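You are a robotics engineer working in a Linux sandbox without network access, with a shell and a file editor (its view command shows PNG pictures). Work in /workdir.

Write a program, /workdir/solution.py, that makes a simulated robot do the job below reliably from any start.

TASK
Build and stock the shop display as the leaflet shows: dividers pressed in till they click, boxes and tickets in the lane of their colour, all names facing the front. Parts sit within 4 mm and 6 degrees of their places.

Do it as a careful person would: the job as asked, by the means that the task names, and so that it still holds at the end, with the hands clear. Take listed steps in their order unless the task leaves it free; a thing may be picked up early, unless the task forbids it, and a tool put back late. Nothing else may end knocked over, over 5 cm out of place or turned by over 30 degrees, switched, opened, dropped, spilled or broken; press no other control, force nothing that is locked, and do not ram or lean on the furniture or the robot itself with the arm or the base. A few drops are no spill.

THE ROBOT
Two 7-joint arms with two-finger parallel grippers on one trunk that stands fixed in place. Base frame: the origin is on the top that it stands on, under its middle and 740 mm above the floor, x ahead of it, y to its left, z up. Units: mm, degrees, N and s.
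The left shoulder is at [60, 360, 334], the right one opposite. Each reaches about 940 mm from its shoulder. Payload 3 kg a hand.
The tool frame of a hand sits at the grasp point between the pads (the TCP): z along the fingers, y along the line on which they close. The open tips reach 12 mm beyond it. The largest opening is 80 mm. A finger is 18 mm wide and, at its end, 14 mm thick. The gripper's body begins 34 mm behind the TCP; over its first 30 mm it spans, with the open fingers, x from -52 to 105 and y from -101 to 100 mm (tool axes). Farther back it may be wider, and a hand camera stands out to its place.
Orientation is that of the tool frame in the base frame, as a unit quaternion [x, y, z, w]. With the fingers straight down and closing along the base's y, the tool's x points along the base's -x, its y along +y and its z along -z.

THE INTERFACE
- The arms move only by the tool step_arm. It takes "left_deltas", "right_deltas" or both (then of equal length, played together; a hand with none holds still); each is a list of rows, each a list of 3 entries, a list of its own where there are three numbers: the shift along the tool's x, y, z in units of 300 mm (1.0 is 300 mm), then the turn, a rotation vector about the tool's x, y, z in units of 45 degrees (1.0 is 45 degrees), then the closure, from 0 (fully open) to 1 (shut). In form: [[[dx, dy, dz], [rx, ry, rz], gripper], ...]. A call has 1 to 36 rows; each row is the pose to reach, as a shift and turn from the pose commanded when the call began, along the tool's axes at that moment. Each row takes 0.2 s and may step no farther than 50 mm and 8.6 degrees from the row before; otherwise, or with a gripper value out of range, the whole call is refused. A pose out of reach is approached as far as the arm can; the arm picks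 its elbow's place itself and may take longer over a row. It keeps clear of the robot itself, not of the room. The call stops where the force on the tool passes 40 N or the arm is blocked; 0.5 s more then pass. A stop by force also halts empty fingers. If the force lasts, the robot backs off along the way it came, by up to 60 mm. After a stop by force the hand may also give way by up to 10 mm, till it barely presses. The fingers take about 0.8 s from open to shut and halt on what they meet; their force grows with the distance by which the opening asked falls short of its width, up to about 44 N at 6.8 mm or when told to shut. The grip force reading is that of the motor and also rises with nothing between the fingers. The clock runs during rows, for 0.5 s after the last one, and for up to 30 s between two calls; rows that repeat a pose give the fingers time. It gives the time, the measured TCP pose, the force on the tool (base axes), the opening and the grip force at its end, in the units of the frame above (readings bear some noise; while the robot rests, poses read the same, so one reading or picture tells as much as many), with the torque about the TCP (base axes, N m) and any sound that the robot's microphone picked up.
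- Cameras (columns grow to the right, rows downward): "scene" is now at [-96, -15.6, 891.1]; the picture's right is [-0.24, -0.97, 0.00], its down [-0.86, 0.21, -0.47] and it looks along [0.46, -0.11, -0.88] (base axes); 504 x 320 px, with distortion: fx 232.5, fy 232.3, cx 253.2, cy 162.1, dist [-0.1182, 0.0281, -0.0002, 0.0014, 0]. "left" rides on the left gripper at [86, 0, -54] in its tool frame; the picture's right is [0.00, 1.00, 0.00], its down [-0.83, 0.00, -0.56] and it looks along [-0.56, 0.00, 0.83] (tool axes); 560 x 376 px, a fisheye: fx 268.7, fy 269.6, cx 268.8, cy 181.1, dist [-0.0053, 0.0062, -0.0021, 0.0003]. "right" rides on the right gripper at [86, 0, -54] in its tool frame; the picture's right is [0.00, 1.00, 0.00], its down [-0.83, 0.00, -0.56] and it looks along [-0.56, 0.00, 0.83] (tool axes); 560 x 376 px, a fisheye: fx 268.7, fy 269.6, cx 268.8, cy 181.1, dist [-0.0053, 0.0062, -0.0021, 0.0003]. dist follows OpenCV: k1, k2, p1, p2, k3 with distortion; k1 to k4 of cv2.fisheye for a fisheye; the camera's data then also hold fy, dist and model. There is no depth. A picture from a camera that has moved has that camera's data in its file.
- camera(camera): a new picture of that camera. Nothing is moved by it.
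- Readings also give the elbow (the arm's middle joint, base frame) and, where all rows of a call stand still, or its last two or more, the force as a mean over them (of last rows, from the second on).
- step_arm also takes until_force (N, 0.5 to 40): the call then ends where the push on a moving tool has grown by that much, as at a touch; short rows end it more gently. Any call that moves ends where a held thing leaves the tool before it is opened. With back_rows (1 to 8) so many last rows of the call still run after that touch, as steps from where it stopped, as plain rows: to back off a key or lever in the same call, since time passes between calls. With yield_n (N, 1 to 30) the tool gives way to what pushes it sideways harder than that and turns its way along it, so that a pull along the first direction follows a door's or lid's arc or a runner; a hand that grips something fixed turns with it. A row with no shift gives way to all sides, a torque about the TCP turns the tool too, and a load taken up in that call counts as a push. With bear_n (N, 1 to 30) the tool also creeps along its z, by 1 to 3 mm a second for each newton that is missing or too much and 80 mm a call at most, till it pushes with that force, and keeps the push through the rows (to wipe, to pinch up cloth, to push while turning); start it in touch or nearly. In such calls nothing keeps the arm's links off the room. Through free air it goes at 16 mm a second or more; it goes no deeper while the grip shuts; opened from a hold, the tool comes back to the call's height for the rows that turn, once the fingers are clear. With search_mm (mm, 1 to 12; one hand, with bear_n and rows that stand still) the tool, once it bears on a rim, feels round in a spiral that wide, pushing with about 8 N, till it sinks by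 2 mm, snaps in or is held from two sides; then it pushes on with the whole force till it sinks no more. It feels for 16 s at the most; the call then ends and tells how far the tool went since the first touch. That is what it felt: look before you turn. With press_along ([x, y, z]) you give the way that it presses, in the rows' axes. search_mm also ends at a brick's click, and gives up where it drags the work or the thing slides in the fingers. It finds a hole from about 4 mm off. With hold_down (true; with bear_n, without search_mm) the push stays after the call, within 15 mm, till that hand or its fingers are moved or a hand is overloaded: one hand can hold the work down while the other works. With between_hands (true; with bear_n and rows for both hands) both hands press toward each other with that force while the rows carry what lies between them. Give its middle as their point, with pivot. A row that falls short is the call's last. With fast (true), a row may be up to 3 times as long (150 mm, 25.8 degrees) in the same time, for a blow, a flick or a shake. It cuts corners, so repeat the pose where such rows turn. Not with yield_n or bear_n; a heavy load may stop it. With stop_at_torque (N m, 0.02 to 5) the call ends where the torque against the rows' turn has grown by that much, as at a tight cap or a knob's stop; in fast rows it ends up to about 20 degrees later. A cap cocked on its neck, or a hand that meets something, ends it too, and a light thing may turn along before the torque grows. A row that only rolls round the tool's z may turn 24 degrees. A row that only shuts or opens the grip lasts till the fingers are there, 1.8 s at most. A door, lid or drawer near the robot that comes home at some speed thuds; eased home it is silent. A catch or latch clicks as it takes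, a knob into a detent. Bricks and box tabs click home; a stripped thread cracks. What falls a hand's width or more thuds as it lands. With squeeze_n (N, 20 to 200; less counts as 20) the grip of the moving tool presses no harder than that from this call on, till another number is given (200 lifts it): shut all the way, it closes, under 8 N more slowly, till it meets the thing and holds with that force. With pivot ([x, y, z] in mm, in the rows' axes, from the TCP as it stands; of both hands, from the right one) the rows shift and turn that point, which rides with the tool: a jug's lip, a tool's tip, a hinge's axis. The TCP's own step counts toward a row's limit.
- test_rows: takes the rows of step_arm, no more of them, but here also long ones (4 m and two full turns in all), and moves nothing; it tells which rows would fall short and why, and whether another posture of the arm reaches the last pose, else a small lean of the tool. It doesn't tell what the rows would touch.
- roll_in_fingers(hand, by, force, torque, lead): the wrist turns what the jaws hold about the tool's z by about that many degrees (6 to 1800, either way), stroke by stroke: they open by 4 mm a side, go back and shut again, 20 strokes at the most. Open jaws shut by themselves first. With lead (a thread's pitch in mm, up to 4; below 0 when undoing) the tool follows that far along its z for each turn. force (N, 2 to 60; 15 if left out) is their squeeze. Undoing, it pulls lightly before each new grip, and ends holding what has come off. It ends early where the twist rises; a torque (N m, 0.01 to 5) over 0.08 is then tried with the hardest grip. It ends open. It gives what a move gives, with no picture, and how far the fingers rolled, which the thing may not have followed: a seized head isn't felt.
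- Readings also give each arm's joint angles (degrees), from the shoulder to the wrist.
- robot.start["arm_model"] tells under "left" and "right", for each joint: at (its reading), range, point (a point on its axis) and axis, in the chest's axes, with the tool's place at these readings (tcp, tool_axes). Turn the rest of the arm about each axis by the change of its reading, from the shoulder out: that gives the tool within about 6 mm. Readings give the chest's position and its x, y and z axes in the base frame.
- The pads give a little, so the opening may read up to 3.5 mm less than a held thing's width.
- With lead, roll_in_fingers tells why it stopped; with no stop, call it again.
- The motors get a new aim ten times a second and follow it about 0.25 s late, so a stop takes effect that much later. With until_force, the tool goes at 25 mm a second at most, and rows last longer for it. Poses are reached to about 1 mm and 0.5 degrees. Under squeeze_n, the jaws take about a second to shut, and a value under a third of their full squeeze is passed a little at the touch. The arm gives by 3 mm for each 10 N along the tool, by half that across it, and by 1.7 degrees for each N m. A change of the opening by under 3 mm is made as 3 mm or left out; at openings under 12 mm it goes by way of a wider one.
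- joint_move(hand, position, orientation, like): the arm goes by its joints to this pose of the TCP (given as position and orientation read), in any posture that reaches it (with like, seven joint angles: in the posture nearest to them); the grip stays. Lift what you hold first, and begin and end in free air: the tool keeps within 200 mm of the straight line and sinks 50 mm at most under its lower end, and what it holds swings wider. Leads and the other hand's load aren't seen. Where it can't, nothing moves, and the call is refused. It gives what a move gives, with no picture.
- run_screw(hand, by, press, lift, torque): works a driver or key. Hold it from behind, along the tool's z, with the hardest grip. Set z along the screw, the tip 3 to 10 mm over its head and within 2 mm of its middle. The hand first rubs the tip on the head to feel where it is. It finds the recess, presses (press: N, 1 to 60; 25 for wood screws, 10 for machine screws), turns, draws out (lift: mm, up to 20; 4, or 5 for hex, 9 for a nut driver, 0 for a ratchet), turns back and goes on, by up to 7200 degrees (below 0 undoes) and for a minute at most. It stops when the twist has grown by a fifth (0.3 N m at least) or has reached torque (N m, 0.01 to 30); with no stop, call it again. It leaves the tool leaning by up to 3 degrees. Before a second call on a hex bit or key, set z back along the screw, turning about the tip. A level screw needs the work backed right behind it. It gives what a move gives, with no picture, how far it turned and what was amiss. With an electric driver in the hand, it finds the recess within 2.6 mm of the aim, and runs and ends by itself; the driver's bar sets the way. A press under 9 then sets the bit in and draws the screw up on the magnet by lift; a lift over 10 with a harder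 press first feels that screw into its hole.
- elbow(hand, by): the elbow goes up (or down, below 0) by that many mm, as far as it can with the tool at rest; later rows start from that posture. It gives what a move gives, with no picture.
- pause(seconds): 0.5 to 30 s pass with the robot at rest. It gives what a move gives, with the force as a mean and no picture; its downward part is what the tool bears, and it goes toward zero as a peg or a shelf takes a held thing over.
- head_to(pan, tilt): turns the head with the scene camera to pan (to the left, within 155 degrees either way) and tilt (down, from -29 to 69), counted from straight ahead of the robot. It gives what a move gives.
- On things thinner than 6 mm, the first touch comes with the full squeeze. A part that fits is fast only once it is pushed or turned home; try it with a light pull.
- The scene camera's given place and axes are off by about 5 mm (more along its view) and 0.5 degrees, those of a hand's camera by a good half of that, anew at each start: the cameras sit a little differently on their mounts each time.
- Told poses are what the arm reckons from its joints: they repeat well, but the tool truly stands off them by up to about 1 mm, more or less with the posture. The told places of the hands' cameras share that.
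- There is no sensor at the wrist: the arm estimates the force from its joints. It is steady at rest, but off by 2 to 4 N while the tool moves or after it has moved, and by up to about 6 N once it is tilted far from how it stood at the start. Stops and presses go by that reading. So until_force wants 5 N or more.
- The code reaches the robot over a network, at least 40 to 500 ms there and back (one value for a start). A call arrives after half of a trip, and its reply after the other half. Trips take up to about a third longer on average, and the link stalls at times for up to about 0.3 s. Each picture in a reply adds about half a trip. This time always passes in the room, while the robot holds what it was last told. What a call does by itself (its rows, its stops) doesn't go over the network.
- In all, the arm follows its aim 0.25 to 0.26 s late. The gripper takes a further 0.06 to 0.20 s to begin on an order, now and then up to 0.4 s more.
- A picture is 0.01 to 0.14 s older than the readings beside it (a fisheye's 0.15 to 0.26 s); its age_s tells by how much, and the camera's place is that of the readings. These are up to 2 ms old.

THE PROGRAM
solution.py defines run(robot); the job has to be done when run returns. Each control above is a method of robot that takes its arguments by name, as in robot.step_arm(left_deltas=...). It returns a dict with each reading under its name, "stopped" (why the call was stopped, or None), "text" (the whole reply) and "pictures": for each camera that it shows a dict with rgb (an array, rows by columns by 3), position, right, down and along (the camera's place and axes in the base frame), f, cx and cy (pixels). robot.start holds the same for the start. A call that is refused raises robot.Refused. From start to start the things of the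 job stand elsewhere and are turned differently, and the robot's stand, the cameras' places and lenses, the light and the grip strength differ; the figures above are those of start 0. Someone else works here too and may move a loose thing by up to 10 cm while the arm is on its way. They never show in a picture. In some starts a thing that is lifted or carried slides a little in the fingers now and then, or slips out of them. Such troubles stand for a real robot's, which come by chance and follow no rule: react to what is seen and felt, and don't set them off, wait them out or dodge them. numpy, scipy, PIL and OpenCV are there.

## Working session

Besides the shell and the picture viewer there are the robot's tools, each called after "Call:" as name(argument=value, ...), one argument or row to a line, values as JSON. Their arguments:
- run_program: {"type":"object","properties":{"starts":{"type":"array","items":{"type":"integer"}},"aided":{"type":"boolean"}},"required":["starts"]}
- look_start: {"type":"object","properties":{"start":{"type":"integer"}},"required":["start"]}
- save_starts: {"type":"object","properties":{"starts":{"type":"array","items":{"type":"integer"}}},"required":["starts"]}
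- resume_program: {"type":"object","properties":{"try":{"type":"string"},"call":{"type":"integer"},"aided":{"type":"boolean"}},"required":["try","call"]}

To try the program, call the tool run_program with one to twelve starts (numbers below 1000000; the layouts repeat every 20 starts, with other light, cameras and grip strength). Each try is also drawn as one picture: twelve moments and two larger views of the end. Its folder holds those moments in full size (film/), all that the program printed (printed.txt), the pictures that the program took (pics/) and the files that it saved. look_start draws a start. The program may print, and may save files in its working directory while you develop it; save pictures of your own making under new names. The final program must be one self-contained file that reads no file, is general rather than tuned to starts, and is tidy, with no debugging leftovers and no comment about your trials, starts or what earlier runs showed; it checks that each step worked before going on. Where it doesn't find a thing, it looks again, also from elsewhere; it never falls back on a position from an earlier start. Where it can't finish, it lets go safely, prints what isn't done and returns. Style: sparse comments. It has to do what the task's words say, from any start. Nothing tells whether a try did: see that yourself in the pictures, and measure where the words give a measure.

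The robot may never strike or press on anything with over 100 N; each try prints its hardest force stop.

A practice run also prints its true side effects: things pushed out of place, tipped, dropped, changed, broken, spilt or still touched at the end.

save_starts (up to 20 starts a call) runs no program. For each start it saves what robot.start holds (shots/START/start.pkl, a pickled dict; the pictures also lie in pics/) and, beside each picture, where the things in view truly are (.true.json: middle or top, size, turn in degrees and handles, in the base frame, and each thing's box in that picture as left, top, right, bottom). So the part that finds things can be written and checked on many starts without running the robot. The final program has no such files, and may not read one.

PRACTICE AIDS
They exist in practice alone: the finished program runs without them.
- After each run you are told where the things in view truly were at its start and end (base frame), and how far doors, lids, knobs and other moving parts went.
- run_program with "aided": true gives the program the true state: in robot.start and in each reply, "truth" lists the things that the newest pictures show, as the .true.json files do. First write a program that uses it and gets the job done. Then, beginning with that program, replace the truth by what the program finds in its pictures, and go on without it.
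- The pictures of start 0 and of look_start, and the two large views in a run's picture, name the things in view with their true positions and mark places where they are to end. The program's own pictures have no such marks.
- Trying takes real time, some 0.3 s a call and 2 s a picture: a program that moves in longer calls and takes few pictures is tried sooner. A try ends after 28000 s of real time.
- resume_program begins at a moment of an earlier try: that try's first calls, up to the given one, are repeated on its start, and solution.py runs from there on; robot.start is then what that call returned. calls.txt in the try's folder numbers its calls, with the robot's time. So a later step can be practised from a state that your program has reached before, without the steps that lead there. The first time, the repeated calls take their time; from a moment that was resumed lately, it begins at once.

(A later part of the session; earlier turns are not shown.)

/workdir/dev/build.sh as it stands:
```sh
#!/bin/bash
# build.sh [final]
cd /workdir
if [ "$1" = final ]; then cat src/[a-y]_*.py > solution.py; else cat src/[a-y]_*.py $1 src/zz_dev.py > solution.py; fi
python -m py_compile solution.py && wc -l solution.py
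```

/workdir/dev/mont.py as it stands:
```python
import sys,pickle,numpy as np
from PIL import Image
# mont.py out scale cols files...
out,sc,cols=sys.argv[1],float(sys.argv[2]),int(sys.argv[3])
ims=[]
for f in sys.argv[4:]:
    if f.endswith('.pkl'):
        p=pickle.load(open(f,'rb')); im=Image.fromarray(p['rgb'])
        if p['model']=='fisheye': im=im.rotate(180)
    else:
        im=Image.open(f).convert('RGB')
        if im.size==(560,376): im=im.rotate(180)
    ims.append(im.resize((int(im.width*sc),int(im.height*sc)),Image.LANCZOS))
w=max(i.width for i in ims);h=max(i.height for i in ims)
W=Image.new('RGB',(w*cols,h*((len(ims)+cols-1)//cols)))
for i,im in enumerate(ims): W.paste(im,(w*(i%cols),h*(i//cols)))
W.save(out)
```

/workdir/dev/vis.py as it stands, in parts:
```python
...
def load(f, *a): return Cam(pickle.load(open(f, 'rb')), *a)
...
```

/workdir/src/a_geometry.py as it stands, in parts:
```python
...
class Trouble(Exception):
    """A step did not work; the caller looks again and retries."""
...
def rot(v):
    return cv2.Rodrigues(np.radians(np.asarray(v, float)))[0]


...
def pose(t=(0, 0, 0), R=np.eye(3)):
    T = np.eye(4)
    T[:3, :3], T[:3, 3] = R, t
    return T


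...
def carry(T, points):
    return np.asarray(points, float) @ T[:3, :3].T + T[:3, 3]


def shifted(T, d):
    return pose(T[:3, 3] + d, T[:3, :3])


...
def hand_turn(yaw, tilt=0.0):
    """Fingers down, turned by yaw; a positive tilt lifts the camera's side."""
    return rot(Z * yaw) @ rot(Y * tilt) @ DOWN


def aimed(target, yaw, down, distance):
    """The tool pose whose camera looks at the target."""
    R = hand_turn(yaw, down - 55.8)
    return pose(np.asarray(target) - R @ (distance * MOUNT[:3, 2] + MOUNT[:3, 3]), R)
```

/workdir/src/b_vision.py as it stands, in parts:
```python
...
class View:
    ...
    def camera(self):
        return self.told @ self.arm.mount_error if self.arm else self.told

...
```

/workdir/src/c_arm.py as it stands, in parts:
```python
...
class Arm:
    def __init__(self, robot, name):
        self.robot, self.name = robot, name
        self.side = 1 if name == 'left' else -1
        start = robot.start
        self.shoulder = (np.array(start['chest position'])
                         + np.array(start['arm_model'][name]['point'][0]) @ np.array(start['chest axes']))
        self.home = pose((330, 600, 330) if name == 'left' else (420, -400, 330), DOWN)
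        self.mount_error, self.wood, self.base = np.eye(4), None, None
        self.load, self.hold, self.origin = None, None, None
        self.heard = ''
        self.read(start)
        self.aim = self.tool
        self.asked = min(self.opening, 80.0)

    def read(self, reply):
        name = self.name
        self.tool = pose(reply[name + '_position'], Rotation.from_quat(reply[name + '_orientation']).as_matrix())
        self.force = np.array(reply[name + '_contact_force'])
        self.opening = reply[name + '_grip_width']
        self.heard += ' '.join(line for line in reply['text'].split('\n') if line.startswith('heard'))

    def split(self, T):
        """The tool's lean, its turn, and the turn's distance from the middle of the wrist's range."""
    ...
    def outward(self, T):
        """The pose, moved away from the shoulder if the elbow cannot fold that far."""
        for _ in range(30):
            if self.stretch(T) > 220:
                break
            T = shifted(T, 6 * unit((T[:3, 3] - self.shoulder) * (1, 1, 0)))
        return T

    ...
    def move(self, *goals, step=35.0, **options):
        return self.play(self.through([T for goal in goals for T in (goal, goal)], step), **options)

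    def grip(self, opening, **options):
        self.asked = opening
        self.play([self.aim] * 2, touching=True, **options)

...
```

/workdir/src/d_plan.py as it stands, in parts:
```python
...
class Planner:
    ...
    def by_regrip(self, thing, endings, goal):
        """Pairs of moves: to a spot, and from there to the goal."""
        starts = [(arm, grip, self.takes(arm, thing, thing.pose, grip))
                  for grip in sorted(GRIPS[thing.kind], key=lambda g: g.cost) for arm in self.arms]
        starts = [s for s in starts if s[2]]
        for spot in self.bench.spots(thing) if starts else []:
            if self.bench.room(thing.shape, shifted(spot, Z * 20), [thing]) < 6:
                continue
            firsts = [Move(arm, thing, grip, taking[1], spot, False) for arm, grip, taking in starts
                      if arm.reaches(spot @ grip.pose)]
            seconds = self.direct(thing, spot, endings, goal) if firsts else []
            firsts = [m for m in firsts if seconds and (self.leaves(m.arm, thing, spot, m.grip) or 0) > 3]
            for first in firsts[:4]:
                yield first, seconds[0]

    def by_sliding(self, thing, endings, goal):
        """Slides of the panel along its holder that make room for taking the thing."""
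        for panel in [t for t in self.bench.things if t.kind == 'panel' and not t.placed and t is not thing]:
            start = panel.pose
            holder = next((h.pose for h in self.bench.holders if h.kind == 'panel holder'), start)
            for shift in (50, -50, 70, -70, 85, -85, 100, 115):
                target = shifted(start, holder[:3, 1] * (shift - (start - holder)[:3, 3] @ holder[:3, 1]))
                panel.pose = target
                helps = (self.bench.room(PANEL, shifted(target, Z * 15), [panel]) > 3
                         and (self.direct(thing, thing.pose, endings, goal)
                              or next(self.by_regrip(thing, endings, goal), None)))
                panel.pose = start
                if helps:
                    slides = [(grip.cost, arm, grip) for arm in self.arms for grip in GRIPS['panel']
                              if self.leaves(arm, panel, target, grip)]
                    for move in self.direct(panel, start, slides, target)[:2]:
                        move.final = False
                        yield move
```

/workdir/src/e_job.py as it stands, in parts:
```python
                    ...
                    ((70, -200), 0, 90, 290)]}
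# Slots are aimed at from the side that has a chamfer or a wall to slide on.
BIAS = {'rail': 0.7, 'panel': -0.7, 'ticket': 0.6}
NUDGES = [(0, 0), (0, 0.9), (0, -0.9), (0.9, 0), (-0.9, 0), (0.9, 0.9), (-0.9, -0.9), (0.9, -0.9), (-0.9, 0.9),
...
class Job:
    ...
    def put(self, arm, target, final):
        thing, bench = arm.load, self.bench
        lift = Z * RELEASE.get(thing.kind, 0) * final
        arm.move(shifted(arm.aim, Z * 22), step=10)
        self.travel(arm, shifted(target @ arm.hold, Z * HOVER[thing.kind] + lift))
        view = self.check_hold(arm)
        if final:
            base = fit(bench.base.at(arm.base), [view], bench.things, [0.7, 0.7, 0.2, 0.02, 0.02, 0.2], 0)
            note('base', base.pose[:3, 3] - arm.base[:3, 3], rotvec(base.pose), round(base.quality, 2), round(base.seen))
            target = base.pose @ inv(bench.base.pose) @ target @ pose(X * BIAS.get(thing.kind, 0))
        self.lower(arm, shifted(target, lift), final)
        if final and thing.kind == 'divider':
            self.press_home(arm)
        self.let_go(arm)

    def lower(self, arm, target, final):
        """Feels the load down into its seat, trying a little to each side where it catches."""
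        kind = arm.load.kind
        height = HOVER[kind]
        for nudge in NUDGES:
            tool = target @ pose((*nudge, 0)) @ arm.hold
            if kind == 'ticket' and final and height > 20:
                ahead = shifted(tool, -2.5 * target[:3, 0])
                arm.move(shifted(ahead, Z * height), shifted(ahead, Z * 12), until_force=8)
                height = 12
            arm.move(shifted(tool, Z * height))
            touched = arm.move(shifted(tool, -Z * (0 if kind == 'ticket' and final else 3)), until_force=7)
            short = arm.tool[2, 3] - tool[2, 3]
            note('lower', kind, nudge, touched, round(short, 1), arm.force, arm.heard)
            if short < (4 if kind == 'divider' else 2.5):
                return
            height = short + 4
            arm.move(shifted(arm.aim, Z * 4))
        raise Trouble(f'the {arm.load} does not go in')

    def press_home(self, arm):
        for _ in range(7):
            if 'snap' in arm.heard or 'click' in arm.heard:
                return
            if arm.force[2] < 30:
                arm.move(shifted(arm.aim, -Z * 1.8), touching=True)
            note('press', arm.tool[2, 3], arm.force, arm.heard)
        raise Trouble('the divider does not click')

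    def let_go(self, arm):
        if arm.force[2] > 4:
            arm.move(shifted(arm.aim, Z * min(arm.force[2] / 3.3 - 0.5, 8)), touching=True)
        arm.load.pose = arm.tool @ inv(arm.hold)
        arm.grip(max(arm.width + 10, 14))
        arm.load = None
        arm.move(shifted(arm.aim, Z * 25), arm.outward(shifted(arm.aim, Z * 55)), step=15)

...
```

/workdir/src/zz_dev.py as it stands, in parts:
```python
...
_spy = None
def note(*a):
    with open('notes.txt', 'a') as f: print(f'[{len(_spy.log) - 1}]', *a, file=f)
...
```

```bash
cd /workdir && grep -h -i -E "force|snap" runs/00[567]_start8/printed.txt | cut -c1-200 | head -8; head -12 runs/007_start8/printed.txt | cut -c1-160
sed -i 's/shifted(target, Z \* 15), \[panel\]) > 3/shifted(target, Z * 20), [panel]) > 3/; s/shifted(spot, Z \* 20), \[thing\]) < 6/shifted(spot, Z * 21), [thing]) < 6/' src/d_plan.py; dev/build.sh
```

```text
dz 0 t 60.9 [377.2  91.2  71.2] [-3.000e-02  3.016e+01 -1.300e-01] F [2.0, -1.1, 6.3] M [-0.13, 0.08, -0.08] w 4.0 27.8 ['heard: snap']
pressed [377.4  91.2  70.8] F [-3.9, -2.3, 11.1] w 4.0 27.7 ['heard: snap']
pressed [377.1 -16.7  70.8] F [-1.3, 1.6, 12.4] w 4.0 28.5 ['heard: snap']
pressed [376.6 -70.8  70.9] F [-3.8, -1.9, 15.9] w 4.0 28.3 ['heard: snap']
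STOP stopped in row 11 (right hand): the force on the tool changed by as much as was asked; the commanded pose now lies on the row's line, as far along as the tool got
rail in [309.4  45.5  76.3] F [-0.1, 1.4, 3.5] w 3.2 27.5 ["stopped in row 11 (right hand): the force on the tool changed by as much as was asked; the commanded pose now lies on the row's line, as far
down  0.02 -0.02  0.56 -0.08  0.24 -0.16
down  0.22  0.08  0.36 -0.08  0.24 -0.16
down  0.22 -0.12 -0.04  0.00  0.16 -0.16
down  0.12  0.08 -0.04 -0.08  0.24 -0.16
down  0.42  0.08  0.76  0.00  0.16 -0.16
wait  0.32  0.08  0.86  0.00  0.16 -0.16
up  0.42 -0.02  0.36  0.00  0.16 -0.16
up  0.12 -0.42  0.56  0.00  0.16 -0.16
up  0.42  0.08  0.36  0.00  0.16 -0.16
down  0.02 -0.12  0.36 -0.08  0.24 -0.16
down  0.32  0.08  0.76  0.00  0.16 -0.16
down -0.08 -0.12  0.36 -0.08  0.24 -0.16
1285 solution.py
```

Call:
run_program(
  starts=[8],
  aided=true,
)

```text
start 8: the program ran to its end; ended at 152 s after 80 calls; force stops 0; side effects: ld divider1 is still touched; picture: runs/012_start8/film.png
truly, at the start (base frame, mm): front rail middle [390.0, -260.0, 26.0], turned -90.0 degrees; back panel middle [460.0, -260.0, 85.0], turned -90.0 degrees; teal floss box middle [338.0, 350.0, 45.0], turned -84.0 degrees; teal floss box middle [456.0, 178.0, 45.0], turned 110.0 degrees; teal price ticket middle [253.0, 270.0, 28.0], turned -90.0 degrees; orange plaster box middle [338.0, 265.0, 45.0], turned -20.0 degrees; orange plaster box middle [438.0, 350.0, 45.0], turned -90.0 degrees; orange price ticket middle [253.0, 190.0, 28.0], turned -90.0 degrees; purple cotton bud box middle [351.0, 182.0, 45.0], turned 176.0 degrees; purple cotton bud box middle [438.0, 265.0, 45.0], turned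 -76.0 degrees; purple price ticket middle [253.0, 350.0, 28.0], turned -90.0 degrees; lane divider middle [283.0, -175.0, 42.0], turned -90.0 degrees; lane divider middle [283.0, -231.0, 42.0], turned -90.0 degrees; lane divider middle [283.0, -287.0, 42.0], turned -90.0 degrees; lane divider middle [283.0, -343.0, 42.0], turned -90.0 degrees; display leaflet middle [615.0, 350.0, 133.0], turned -92.0 degrees
truly, at the end (base frame, mm): front rail middle [390.0, -260.0, 26.0], turned -90.0 degrees; back panel middle [460.0, -260.0, 85.0], turned -90.0 degrees; teal floss box middle [338.0, 350.0, 45.0], turned -84.0 degrees; teal floss box middle [456.0, 178.0, 45.0], turned 110.0 degrees; teal price ticket middle [253.0, 270.0, 28.0], turned -90.0 degrees; orange plaster box middle [338.0, 265.0, 45.0], turned -20.0 degrees; orange plaster box middle [438.0, 350.0, 45.0], turned -90.0 degrees; orange price ticket middle [253.0, 190.0, 28.0], turned -90.0 degrees; purple cotton bud box middle [351.0, 182.0, 45.0], turned 176.0 degrees; purple cotton bud box middle [438.0, 265.0, 45.0], turned -76.0 degrees; purple price ticket middle [253.0, 350.0, 28.0], turned -90.0 degrees; lane divider middle [353.0, 91.0, 51.0], turned -90.0 degrees; lane divider middle [354.0, 37.0, 52.0], turned -90.0 degrees; lane divider middle [283.0, -287.0, 42.0], turned -90.0 degrees; lane divider middle [283.0, -343.0, 42.0], turned -90.0 degrees; display base middle [353.0, 10.0, 34.0], turned -90.0 degrees
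the divider does not click; trying again
Stopped: stuck.
Not done: divider, divider, divider, rail, purple box, orange box, teal box, purple box, orange box, teal box, panel, teal ticket, orange ticket, purple ticket
```

```bash
cd /workdir && cut -c1-220 runs/012_start8/notes.txt | tail -14; cat > dev/calls.py <<'E'
import pickle,sys
L=pickle.load(open(f'/workdir/runs/{sys.argv[1]}/log.pkl','rb')); s=sys.argv[4] if len(sys.argv)>4 else 'right'
for i in range(int(sys.argv[2]),min(len(L),int(sys.argv[3])+1)):
    n,k,r=L[i]
    if n=='step_arm': print(i,r['time'],r[s+'_position'],r[s+'_orientation'],'F',r[s+'_contact_force'],'M',r[s+'_moment'],r[s+'_grip_width'],r[s+'_grasp_force'],(r['stopped'] or '')[:60],[l for l in r['text'].split('\n') if l.startswith('heard')])
    else: print(i,n)
E
python dev/calls.py 012_start8 68 80; python dev/calls.py 011_start8 66 70
```

```text
[59] lower divider (0, 0) True 0.9 [-0.4  0.4  1.3] heard: snap
[62] confirm divider [ 0.11 -0.09  0.04] [ 0.75  0.   -0.01] 0.62 133 <err [ 0.6 -0.5 -1.2] yaw 0 tilt 0> <err [ 0.5 -0.4 -1.2] yaw 0 tilt 0>
[62] STEP 1 ('divider', 'divider')
[65] pick divider right [24.  0. 53.] [-0. 20.  0.] moved [-0.1   0.01  0.05] [-0.47 -0.   -0.24] 0.94 135 <err [ 0.8 -0.6 -0.1] yaw -0 tilt 0>
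[71] hold divider [-0.15  0.22 -0.14] [-0.24  0.22  0.1 ] 0.73 87 <err [ 0.5  0.1 -0.7] yaw 0 tilt 0> <err [ 0.7  0.5 -0.6] yaw -0 tilt 0>
[71] base [ 0.23 -0.06  0.09] [-0.02  0.08  0.13] 0.79 332
[73] lower divider (0, 0) True 2.0 [-0.9  0.5  2.3] 
[74] press 71.1 [-2.1 -0.1  6.3] 
[75] press 70.9 [-1.2 -0.6  9.4] 
[76] press 70.8 [-2.6 -2.  14.4] 
[77] press 70.8 [-4.1 -2.1 19.7] 
[78] press 70.7 [-5.2 -3.3 22.7] 
[79] press 70.7 [-7.2 -5.1 28.5] 
[80] press 70.7 [-9.1 -6.8 34.2] 
68 134.1 [307.8, -231.0, 61.2] [0.002, 0.985, -0.003, -0.174] F [0.8, -0.3, 1.5] M [-0.07, 0.16, -0.02] 4.0 27.5  []
69 135.6 [307.6, -231.2, 83.2] [0.002, 0.985, -0.003, -0.174] F [0.3, 1.2, -0.6] M [-0.3, -0.03, -0.1] 4.0 28.1  []
70 139.9 [377.7, 36.5, 118.8] [0.001, 0.985, -0.001, -0.174] F [-0.1, 0.0, -0.2] M [-0.15, 0.28, -0.05] 4.0 27.7  []
71 camera
72 141.2 [377.8, 36.4, 119.7] [0.001, 0.985, -0.001, -0.174] F [-0.6, -0.2, -0.4] M [-0.09, 0.22, -0.1] 4.0 27.7  []
73 144.2 [378.3, 37.1, 71.3] [0.0, 0.984, 0.003, -0.175] F [-0.9, 0.5, 2.3] M [-0.16, -0.1, -0.11] 4.0 27.8 stopped in row 3 (right hand): the force on the tool changed []
74 145.3 [378.6, 37.2, 71.1] [0.0, 0.984, 0.002, -0.177] F [-2.1, -0.1, 6.3] M [-0.16, -0.04, -0.1] 4.0 27.6  []
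75 146.4 [378.8, 37.0, 70.9] [0.0, 0.984, 0.003, -0.177] F [-1.2, -0.6, 9.4] M [-0.09, 0.04, -0.1] 4.0 28.5  []
76 147.4 [379.0, 37.6, 70.8] [0.0, 0.984, 0.003, -0.176] F [-2.6, -2.0, 14.4] M [-0.17, 0.03, -0.12] 4.0 28.3  []
77 148.5 [379.0, 37.6, 70.8] [0.001, 0.984, 0.003, -0.175] F [-4.1, -2.1, 19.7] M [-0.17, 0.01, -0.12] 4.0 27.6  []
78 149.6 [379.0, 37.6, 70.7] [0.001, 0.985, 0.003, -0.175] F [-5.2, -3.3, 22.7] M [-0.17, -0.04, -0.14] 4.0 27.8  []
79 150.6 [379.0, 37.7, 70.7] [0.001, 0.985, 0.004, -0.174] F [-7.2, -5.1, 28.5] M [-0.17, -0.09, -0.13] 4.0 28.6  []
80 151.7 [379.1, 37.7, 70.7] [0.001, 0.985, 0.004, -0.173] F [-9.1, -6.8, 34.2] M [-0.17, -0.16, -0.15] 4.0 27.5  []
66 135.5 [377.6, 36.6, 120.1] [0.004, 0.985, -0.003, -0.174] F [-0.2, 1.5, 0.5] M [-0.33, -0.12, -0.09] 4.0 28.3  []
67 camera
68 136.9 [377.8, 37.5, 120.1] [0.004, 0.985, -0.003, -0.174] F [-1.1, 0.9, 0.2] M [-0.33, -0.2, -0.11] 4.0 27.9  []
69 139.8 [377.8, 37.0, 71.4] [0.003, 0.985, -0.002, -0.174] F [0.6, -0.5, -2.1] M [-0.1, 0.28, 0.02] 4.0 27.9 stopped in row 3 (right hand): the force on the tool changed ['heard: snap']
70 141.1 [377.8, 37.1, 72.4] [0.003, 0.985, -0.002, -0.174] F [-0.1, 0.5, 0.8] M [-0.16, 0.23, -0.06] 14.1 0.0  []
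```

```bash
cd /workdir && python - <<'E'
s=open('/workdir/src/c_arm.py').read()
a=s.index("        start = robot.start\n");b=s.index("        self.home")
s=s[:a]+"        self.shoulder = np.array([60.0, 360 * self.side, 334])\n"+s[b:]
s=s.replace("self.read(start)","self.read(robot.start)")
open('/workdir/src/c_arm.py','w').write(s)
E
cat > /tmp/t.py <<'E'

def run(robot):
    a = Arm(robot, 'right'); a.asked = 0
    T0 = a.aim
    robot.camera(camera='right')
    for dx in (0, -0.3, -0.6, -0.9, -1.2, -1.5):
        a.move(shifted(T0, (dx, 0, 4)), touching=True)
        a.move(shifted(T0, (dx, 0, -5)), step=3, touching=True)
        note(dx, a.tool[:3, 3], a.force, a.heard)
        if a.heard: break
E
dev/build.sh /tmp/t.py
```

```text
1293 solution.py
```

Call:
resume_program(
  try="012_start8",
  call=73,
)

```text
start 8: the program ran to its end; ended at 160 s after 13 calls; force stops 0; side effects: ld divider1 is still touched; picture: runs/013_start8/film.png
truly, at the start (base frame, mm): front rail middle [390.0, -260.0, 26.0], turned -90.0 degrees; back panel middle [460.0, -260.0, 85.0], turned -90.0 degrees; teal floss box middle [338.0, 350.0, 45.0], turned -84.0 degrees; teal floss box middle [456.0, 178.0, 45.0], turned 110.0 degrees; teal price ticket middle [253.0, 270.0, 28.0], turned -90.0 degrees; orange plaster box middle [338.0, 265.0, 45.0], turned -20.0 degrees; orange plaster box middle [438.0, 350.0, 45.0], turned -90.0 degrees; orange price ticket middle [253.0, 190.0, 28.0], turned -90.0 degrees; purple cotton bud box middle [351.0, 182.0, 45.0], turned 176.0 degrees; purple cotton bud box middle [438.0, 265.0, 45.0], turned -76.0 degrees; purple price ticket middle [253.0, 350.0, 28.0], turned -90.0 degrees; lane divider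 middle [283.0, -175.0, 42.0], turned -90.0 degrees; lane divider middle [283.0, -231.0, 42.0], turned -90.0 degrees; lane divider middle [283.0, -287.0, 42.0], turned -90.0 degrees; lane divider middle [283.0, -343.0, 42.0], turned -90.0 degrees; display leaflet middle [615.0, 350.0, 133.0], turned -92.0 degrees
truly, at the end (base frame, mm): front rail middle [390.0, -260.0, 26.0], turned -90.0 degrees; back panel middle [459.0, -260.0, 85.0], turned -90.0 degrees; teal floss box middle [338.0, 350.0, 45.0], turned -84.0 degrees; teal floss box middle [456.0, 178.0, 45.0], turned 110.0 degrees; teal price ticket middle [253.0, 270.0, 28.0], turned -90.0 degrees; orange plaster box middle [338.0, 265.0, 45.0], turned -20.0 degrees; orange plaster box middle [438.0, 350.0, 45.0], turned -90.0 degrees; orange price ticket middle [253.0, 190.0, 28.0], turned -90.0 degrees; purple cotton bud box middle [351.0, 182.0, 45.0], turned 176.0 degrees; purple cotton bud box middle [438.0, 265.0, 45.0], turned -76.0 degrees; purple price ticket middle [253.0, 350.0, 28.0], turned -90.0 degrees; lane divider middle [353.0, 91.0, 51.0], turned -90.0 degrees; lane divider middle [353.0, 37.0, 52.0], turned -90.0 degrees; lane divider middle [283.0, -287.0, 42.0], turned -90.0 degrees; lane divider middle [283.0, -343.0, 42.0], turned -90.0 degrees; display base middle [353.0, 10.0, 34.0], turned -90.0 degrees
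```

```bash
cd /workdir && d=$(ls -d runs/* | tail -1); echo $d; cat $d/notes.txt; python dev/mont.py /tmp/m1.png 2 1 $(ls $d/pics/*right.png | tail -1)
```

```text
runs/013_start8
[3] 0 [379.1  37.1  70.9] [-0.5 -0.8 10.9] 
[5] -0.3 [378.6  37.5  70.8] [-1.2 -1.7 10.3] 
[7] -0.6 [378.3  37.5  70.4] [ 0.2 -1.6  9.2] 
[9] -0.9 [378.5  37.7  70.5] [-0.7 -1.1 10. ] 
[11] -1.2 [378.2  37.2  69.4] [ 1.  -0.8  7.7] 
[13] -1.5 [378.   37.1  69.6] [0.9 0.1 8.7] 
```

```bash
cd /workdir && cat > /tmp/t.py <<'E'

def run(robot):
    a = Arm(robot, 'right'); a.asked = 0
    T0 = a.aim
    a.grip(20); a.move(shifted(T0, Z * 60)); robot.camera(camera='right')
    note([t for t in _spy.log[-1][2]['truth'] if 'divider' in t['name']][:2])
    a.move(shifted(T0, (0, 0, 120)), aimed((353, 37, 30), 80, 50, 150)); robot.camera(camera='right')
    a.move(shifted(T0, (0, 0, 120)))
    a.grip(0)
    T = pose((353, 37, 18 + 54 + 12 + 10), hand_turn(0, -19))
    a.move(shifted(T, Z * 20), T)
    a.move(shifted(T, -Z * 15), until_force=5, step=5)
    note(a.tool[:3, 3], a.force, a.heard)
    for k in range(12):
        if a.heard or a.force[2] > 30: break
        a.move(shifted(a.aim, -Z), touching=True)
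        note(a.tool[:3, 3], a.force, a.heard)
    a.move(shifted(a.aim, Z * 60)); robot.camera(camera='right')
E
dev/build.sh /tmp/t.py
```

```text
1301 solution.py
```

Call:
resume_program(
  try="012_start8",
  call=73,
  aided=true,
)

```text
start 8: the program ran to its end; ended at 169 s after 18 calls; force stops 0; side effects: none; picture: runs/014_start8/film.png
truly, at the start (base frame, mm): front rail middle [390.0, -260.0, 26.0], turned -90.0 degrees; back panel middle [460.0, -260.0, 85.0], turned -90.0 degrees; teal floss box middle [338.0, 350.0, 45.0], turned -84.0 degrees; teal floss box middle [456.0, 178.0, 45.0], turned 110.0 degrees; teal price ticket middle [253.0, 270.0, 28.0], turned -90.0 degrees; orange plaster box middle [338.0, 265.0, 45.0], turned -20.0 degrees; orange plaster box middle [438.0, 350.0, 45.0], turned -90.0 degrees; orange price ticket middle [253.0, 190.0, 28.0], turned -90.0 degrees; purple cotton bud box middle [351.0, 182.0, 45.0], turned 176.0 degrees; purple cotton bud box middle [438.0, 265.0, 45.0], turned -76.0 degrees; purple price ticket middle [253.0, 350.0, 28.0], turned -90.0 degrees; lane divider middle [283.0, -175.0, 42.0], turned -90.0 degrees; lane divider middle [283.0, -231.0, 42.0], turned -90.0 degrees; lane divider middle [283.0, -287.0, 42.0], turned -90.0 degrees; lane divider middle [283.0, -343.0, 42.0], turned -90.0 degrees; display leaflet middle [615.0, 350.0, 133.0], turned -92.0 degrees
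truly, at the end (base frame, mm): front rail middle [390.0, -260.0, 26.0], turned -90.0 degrees; back panel middle [460.0, -260.0, 85.0], turned -90.0 degrees; teal floss box middle [338.0, 350.0, 45.0], turned -84.0 degrees; teal floss box middle [456.0, 178.0, 45.0], turned 110.0 degrees; teal price ticket middle [253.0, 270.0, 28.0], turned -90.0 degrees; orange plaster box middle [338.0, 265.0, 45.0], turned -20.0 degrees; orange plaster box middle [438.0, 350.0, 45.0], turned -90.0 degrees; orange price ticket middle [253.0, 190.0, 28.0], turned -90.0 degrees; purple cotton bud box middle [351.0, 182.0, 45.0], turned 176.0 degrees; purple cotton bud box middle [438.0, 265.0, 45.0], turned -76.0 degrees; purple price ticket middle [253.0, 350.0, 28.0], turned -90.0 degrees; lane divider middle [353.0, 91.0, 51.0], turned -90.0 degrees; lane divider middle [353.0, 37.0, 51.0], turned -90.0 degrees; lane divider middle [283.0, -287.0, 42.0], turned -90.0 degrees; lane divider middle [283.0, -343.0, 42.0], turned -90.0 degrees; display base middle [353.0, 10.0, 34.0], turned -90.0 degrees
```

```bash
cd /workdir && d=$(ls -d runs/* | tail -1); echo $d; cat $d/notes.txt; python dev/mont.py /tmp/m1.png 2 1 $(ls $d/pics/*right.png | tail -2 | head -1)
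```

```text
runs/014_start8
[3] [{'name': 'lane divider', 'centre': [353.0, 91.0, 51.0], 'size': [4.0, 104.0, 66.0], 'yaw': -90.0, 'tilt': 0, 'foot_top_z': [18.0, 84.0]}, {'name': 'lane divider', 'centre': [354.0, 37.0, 52.0], 'size': [4.0, 104.0, 66.0], 'yaw': -90.0, 'tilt': 2, 'foot_top_z': [18.0, 87.0]}]
[9] [353.3  37.2  86.5] [-0.1  1.4  2.9] 
[10] [353.2  37.3  86.4] [-0.2  1.6  4.3] 
[11] [353.1  37.   86.3] [-0.4  2.5  6.3] 
[12] [352.9  37.8  85.9] [-0.8  1.5  8.4] 
[13] [352.7  37.8  85.8] [-0.6  1.5 11. ] 
[14] [352.7  37.9  85.8] [-0.6  1.5 11. ] 
[15] [352.7  38.3  85.7] [-1.2  1.6 12.7] 
[16] [351.9  37.6  84.8] [-2.2  2.1 13.3] heard: snap
```

View /tmp/m1.png

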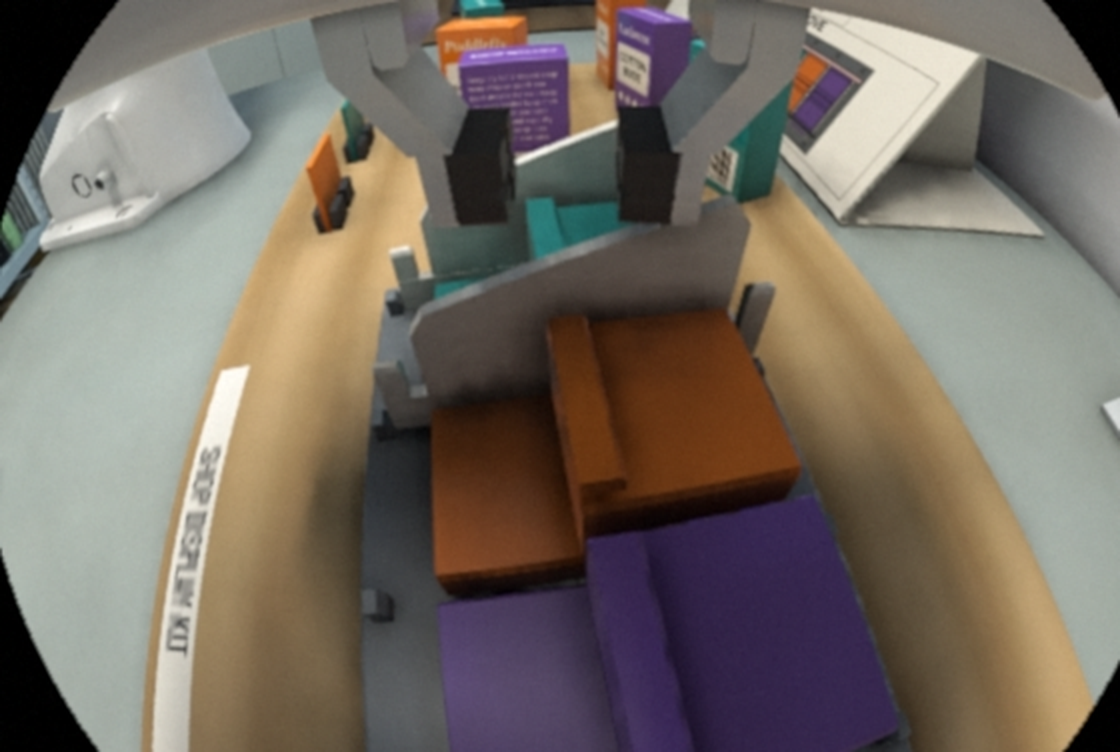

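```bash
cd /workdir
python - <<'E'
s=open('/workdir/src/e_job.py').read()
s=s.replace("BIAS = {'rail': 0.7, 'panel': -0.7, 'ticket': 0.6}","""BIAS = {'rail': pose(0.7 * X), 'panel': pose(-0.7 * X), 'ticket': pose(0.6 * X), 'box': np.eye(4),
        'divider': pose(R=rot(-0.9 * Y))}""")
s=s.replace("# Slots are aimed at from the side that has a chamfer or a wall to slide on.","# Parts are aimed toward a chamfer or wall to slide on; a divider lands front first, so its catch takes the push.")
s=s.replace("@ pose(X * BIAS.get(thing.kind, 0))","@ BIAS[thing.kind]")
a=s.index("        if final and thing.kind == 'divider':");b=s.index("    def lower(")
s=s[:a]+'''        clicked = not final or thing.kind != 'divider' or self.press(arm, 22)
        self.let_go(arm)
        if not clicked:
            self.press_divider(arm, target)

'''+s[b:]
a=s.index("    def press_home(");b=s.index("    def let_go(")
s=s[:a]+'''    def press(self, arm, force):
        """Pushes down harder and harder until something clicks."""
        for _ in range(12):
            if 'snap' in arm.heard or 'click' in arm.heard or arm.force[2] > force:
                break
            arm.move(shifted(arm.aim, -2 * Z), touching=True)
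            note('press', arm.tool[2, 3], arm.force, arm.heard)
        return 'snap' in arm.heard or 'click' in arm.heard

    def press_divider(self, arm, seat):
        """Presses on the middle of the divider's top edge with the shut fingertips."""
        R = arm.aim[:3, :3]
        tip = max((R @ (x, 0, 12) for x in (-9, 9)), key=lambda p: p @ seat[:3, :3] @ (0.34, 0, -1))
        arm.grip(0)
        for x in (0, -8, 8):
            tool = pose(carry(seat, (x, 0, 55 + 0.34 * x)) - tip, R)
            arm.move(shifted(tool, 25 * Z))
            arm.move(shifted(tool, -3 * Z), until_force=7)
            clicked = self.press(arm, 32)
            arm.move(arm.outward(shifted(tool, 45 * Z)), step=15)
            if clicked:
                return
        raise Trouble('the divider does not click')

'''+s[b:]
open('/workdir/src/e_job.py','w').write(s)
E
dev/build.sh
```

```text
1300 solution.py
```

Call:
run_program(
  starts=[8],
  aided=true,
)

```text
start 8: the program ran to its end; ended at 306 s after 183 calls; force stops 0; side effects: ld rail is still touched; picture: runs/015_start8/film.png
truly, at the start (base frame, mm): front rail middle [390.0, -260.0, 26.0], turned -90.0 degrees; back panel middle [460.0, -260.0, 85.0], turned -90.0 degrees; teal floss box middle [338.0, 350.0, 45.0], turned -84.0 degrees; teal floss box middle [456.0, 178.0, 45.0], turned 110.0 degrees; teal price ticket middle [253.0, 270.0, 28.0], turned -90.0 degrees; orange plaster box middle [338.0, 265.0, 45.0], turned -20.0 degrees; orange plaster box middle [438.0, 350.0, 45.0], turned -90.0 degrees; orange price ticket middle [253.0, 190.0, 28.0], turned -90.0 degrees; purple cotton bud box middle [351.0, 182.0, 45.0], turned 176.0 degrees; purple cotton bud box middle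 [438.0, 265.0, 45.0], turned -76.0 degrees; purple price ticket middle [253.0, 350.0, 28.0], turned -90.0 degrees; lane divider middle [283.0, -175.0, 42.0], turned -90.0 degrees; lane divider middle [283.0, -231.0, 42.0], turned -90.0 degrees; lane divider middle [283.0, -287.0, 42.0], turned -90.0 degrees; lane divider middle [283.0, -343.0, 42.0], turned -90.0 degrees; display leaflet middle [615.0, 350.0, 133.0], turned -92.0 degrees
truly, at the end (base frame, mm): front rail middle [357.0, -136.0, 49.0], turned 180.0 degrees; back panel middle [471.0, -177.0, 85.0], turned -90.0 degrees; teal floss box middle [338.0, 350.0, 45.0], turned -84.0 degrees; teal floss box middle [456.0, 178.0, 45.0], turned 110.0 degrees; teal price ticket middle [253.0, 270.0, 28.0], turned -90.0 degrees; orange plaster box middle [338.0, 265.0, 45.0], turned -20.0 degrees; orange plaster box middle [438.0, 350.0, 45.0], turned -90.0 degrees; orange price ticket middle [253.0, 190.0, 28.0], turned -90.0 degrees; purple cotton bud box middle [351.0, 182.0, 45.0], turned 176.0 degrees; purple cotton bud box middle [438.0, 265.0, 45.0], turned -76.0 degrees; purple price ticket middle [253.0, 350.0, 28.0], turned -90.0 degrees; lane divider middle [353.0, 91.0, 51.0], turned -90.0 degrees; lane divider middle [353.0, 37.0, 51.0], turned -90.0 degrees; lane divider middle [353.0, -17.0, 51.0], turned -90.0 degrees; lane divider middle [353.0, -71.0, 51.0], turned -90.0 degrees; display base middle [353.0, 10.0, 34.0], turned -90.0 degrees
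the rail does not go in; trying again
Stopped: stuck.
Not done: rail, purple box, orange box, teal box, purple box, orange box, teal box, panel, teal ticket, orange ticket, purple ticket
```

```bash
cd /workdir && d=$(ls -d runs/* | tail -1); echo $d; grep -v -E "stock|(pick|hold|confirm) divider|\] base|calibrate" $d/notes.txt | cut -c1-200
```

```text
runs/015_start8
[48] STEP 0 ('divider', 'divider')
[59] lower divider (0, 0) True 1.0 [ 2.4  1.  -0.8] heard: snap
[62] STEP 1 ('divider', 'divider')
[73] lower divider (0, 0) True 2.0 [-0.2  0.6  1.5] 
[74] press 73.2 [0.5 0.  5.8] 
[75] press 72.7 [-0.1 -1.3 10.7] 
[76] press 72.3 [ 0.9 -0.5 12.1] 
[77] press 71.5 [-3.  -3.8 18. ] heard: snap
[81] STEP 2 ('divider', 'divider')
[92] lower divider (0, 0) True 0.7 [ 2.5  3.7 -2.8] heard: snap
[95] STEP 3 ('divider', 'divider')
[106] lower divider (0, 0) True 0.1 [ 1.3  1.2 -1.4] heard: snap
[109] STEP 4 ('rail', 'rail')
[112] pick panel right [  0.   0. 145.] [-3. -3. 90.] moved [-0.69  0.36 -0.04] [-0.01 -0.53  0.04] 0.9 167 <err [ 1.4 -0.8 -1.1] yaw -0 tilt 5>
[123] TEST left hand would fall short: row 5, 6, 7, 8, 9, 10, 11 (row 5: the arm would meet the other arm; short by 115.0 mm and 12.0 degrees
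[125] TEST left hand would fall short: row 5, 6, 7, 8, 9, 10, 11 (row 5: the arm would meet the other arm; short by 115.0 mm and 12.0 degrees
[127] TEST left hand would fall short: row 5, 6, 7, 8, 9, 10, 11 (row 5: the arm would meet the other arm; short by 115.0 mm and 12.0 degrees
[129] TEST left hand would fall short: row 5, 6, 7, 8, 9, 10, 11, 12 (row 5: the arm would meet the other arm; short by 115.0 mm and 12.0 deg
[130] TEST left hand would fall short: row 5, 6, 7, 8, 9 (row 5: the arm would meet the other arm; short by 42.0 mm and 4.0 degrees; another 
[131] TEST left hand would fall short: row 5, 6, 7, 8 (row 5: the arm would meet the other arm; short by 12.0 mm and 1.0 degrees; another pos
[132] TEST left hand would fall short: row 5, 6, 7, 8 (row 5: the arm would meet the other arm; short by 12.0 mm and 1.0 degrees; another pos
[134] TEST right hand would fall short: row 15 (row 15: the arm would meet the robot's body; short by 50.0 mm and 0.0 degrees; another postur
[138] pick rail right [  0. -10.  30.] [ 22. -24.  88.] moved [-0.09  1.08 -0.13] [-0.03  0.39 -0.08] 0.82 197 <err [ 0.1 -0.3 -0. ] yaw -0 tilt 0>
[144] hold rail [-0.03 -0.2   1.33] [ 0.15 -1.38 -0.02] 0.18 84 <err [-5.7  0.2 -7.9] yaw -0 tilt 27> <err [-4.7 -0.1 -8.8] yaw -0 tilt 27>
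[146] lower rail (0, 0) True 28.4 [0.3 1.3 0. ] 
[149] lower rail (0, 0.9) True 27.3 [ 1.1  1.5 -0.5] 
[152] lower rail (0, -0.9) True 26.0 [-0.1  2.5 -0.5] 
[155] lower rail (0.9, 0) True 25.0 [ 0.2  0.5 -1.8] 
[158] lower rail (-0.9, 0) True 23.0 [1.  2.7 0.2] 
[161] lower rail (0.9, 0.9) True 20.3 [ 0.6  1.7 -0.3] 
[164] lower rail (-0.9, -0.9) True 19.4 [ 0.5  1.9 -0.4] 
[167] lower rail (0.9, -0.9) True 18.4 [-0.3  2.9  1. ] 
[170] lower rail (-0.9, 0.9) True 17.6 [-0.4  3.7  0.8] 
[173] lower rail (0, 1.8) True 16.1 [1.4 1.4 0.5] 
[176] lower rail (0, -1.8) True 14.7 [ 0.6  1.2 -0.6] 
[179] lower rail (1.8, 0) True 13.8 [0.6 3.1 0.1] 
[182] lower rail (-1.8, 0) True 12.7 [-0.5  2.3  1.1] 
```

```bash
cd /workdir && cat > /tmp/p.py <<'E'
__import__('sys').path.insert(0,'/workdir/dev')
from lib import *
L=pickle.load(open('runs/015_start8/log.pkl','rb'))
for i in range(112,146):
    n,k,r=L[i]
    if n=='camera': print(i,[(t['name'],t['centre'],t['yaw'],t['tilt']) for t in r['truth'] if t['name'][-4:] in('rail','anel')])
E
python /tmp/p.py; python dev/calls.py 015_start8 113 120; python dev/calls.py 015_start8 139 146; python dev/mont.py /tmp/m1.png 1.3 2 $(ls runs/015_start8/pics/*right.png | tail -4)
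```

```text
112 [('front rail', [390.0, -260.0, 26.0], -90.0, 0), ('back panel', [459.0, -260.0, 85.0], -90.0, 5)]
138 [('front rail', [390.0, -260.0, 26.0], -90.0, 0), ('back panel', [459.0, -177.0, 85.0], -90.0, 5)]
144 [('front rail', [359.0, -137.0, 80.0], 180.0, 27), ('back panel', [472.0, -177.0, 85.0], -90.0, 5)]
113 217.7 [453.6, -260.7, 180.4] [-0.706, 0.706, -0.028, 0.031] F [0.1, 1.4, 0.3] M [-0.24, 0.12, 0.1] 23.9 0.1  []
114 219.7 [454.5, -260.9, 152.3] [-0.706, 0.706, -0.028, 0.031] F [-1.1, 1.3, 0.4] M [-0.25, -0.12, 0.0] 23.9 0.0  []
115 221.0 [454.4, -260.9, 152.3] [-0.707, 0.707, -0.028, 0.03] F [-2.0, 1.8, 2.2] M [-0.44, -0.09, -0.03] 4.0 27.9  []
116 222.0 [454.3, -260.9, 152.8] [-0.706, 0.706, -0.028, 0.031] F [-0.9, 1.0, -0.2] M [-0.23, -0.09, 0.0] 4.0 27.8  []
117 226.3 [454.6, -176.5, 153.1] [0.706, -0.706, 0.03, -0.03] F [-0.8, 0.2, -1.6] M [-0.2, 0.24, 0.06] 4.0 27.4  []
118 227.3 [454.7, -176.6, 153.1] [0.706, -0.706, 0.03, -0.03] F [-0.7, 0.5, -1.7] M [-0.18, 0.24, 0.07] 4.0 28.7  []
119 228.6 [454.8, -176.5, 152.1] [-0.706, 0.706, -0.029, 0.031] F [0.4, 0.8, -1.1] M [-0.19, 0.12, 0.1] 14.1 0.1  []
120 230.5 [454.6, -176.0, 207.5] [-0.706, 0.706, -0.029, 0.031] F [0.5, 0.8, 0.1] M [-0.11, 0.18, 0.03] 14.1 0.1  []
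139 250.1 [393.3, -269.8, 63.3] [0.684, -0.683, -0.175, -0.186] F [-1.2, 0.9, 1.3] M [-0.26, 0.04, 0.05] 23.9 0.0  []
140 251.9 [393.2, -270.6, 39.1] [0.684, -0.683, -0.175, -0.186] F [1.1, 1.1, 1.5] M [-0.48, 0.3, 0.22] 23.9 0.0  []
141 253.3 [393.1, -270.6, 39.1] [0.684, -0.683, -0.176, -0.185] F [1.2, 1.4, 1.3] M [-0.53, 0.41, 0.29] 4.0 27.6  []
142 254.8 [393.2, -270.1, 61.3] [0.684, -0.683, -0.176, -0.185] F [1.4, 0.7, 1.1] M [-0.41, 0.31, 0.0] 4.0 28.4  []
143 260.8 [343.9, -140.5, 84.2] [0.0, 0.966, -0.002, 0.258] F [1.3, 1.5, -0.1] M [-0.29, 0.29, -0.06] 4.0 27.9  []
144 camera
145 262.2 [343.0, -140.5, 83.9] [0.0, 0.966, -0.002, 0.258] F [0.9, 1.6, -0.5] M [-0.31, 0.23, -0.09] 4.0 27.8  []
146 263.9 [343.5, -140.1, 67.6] [0.001, 0.966, -0.003, 0.259] F [0.3, 1.3, 0.0] M [-0.25, 0.23, -0.07] 4.0 27.8 stopped in row 1 (right hand): the force on the tool changed []
```

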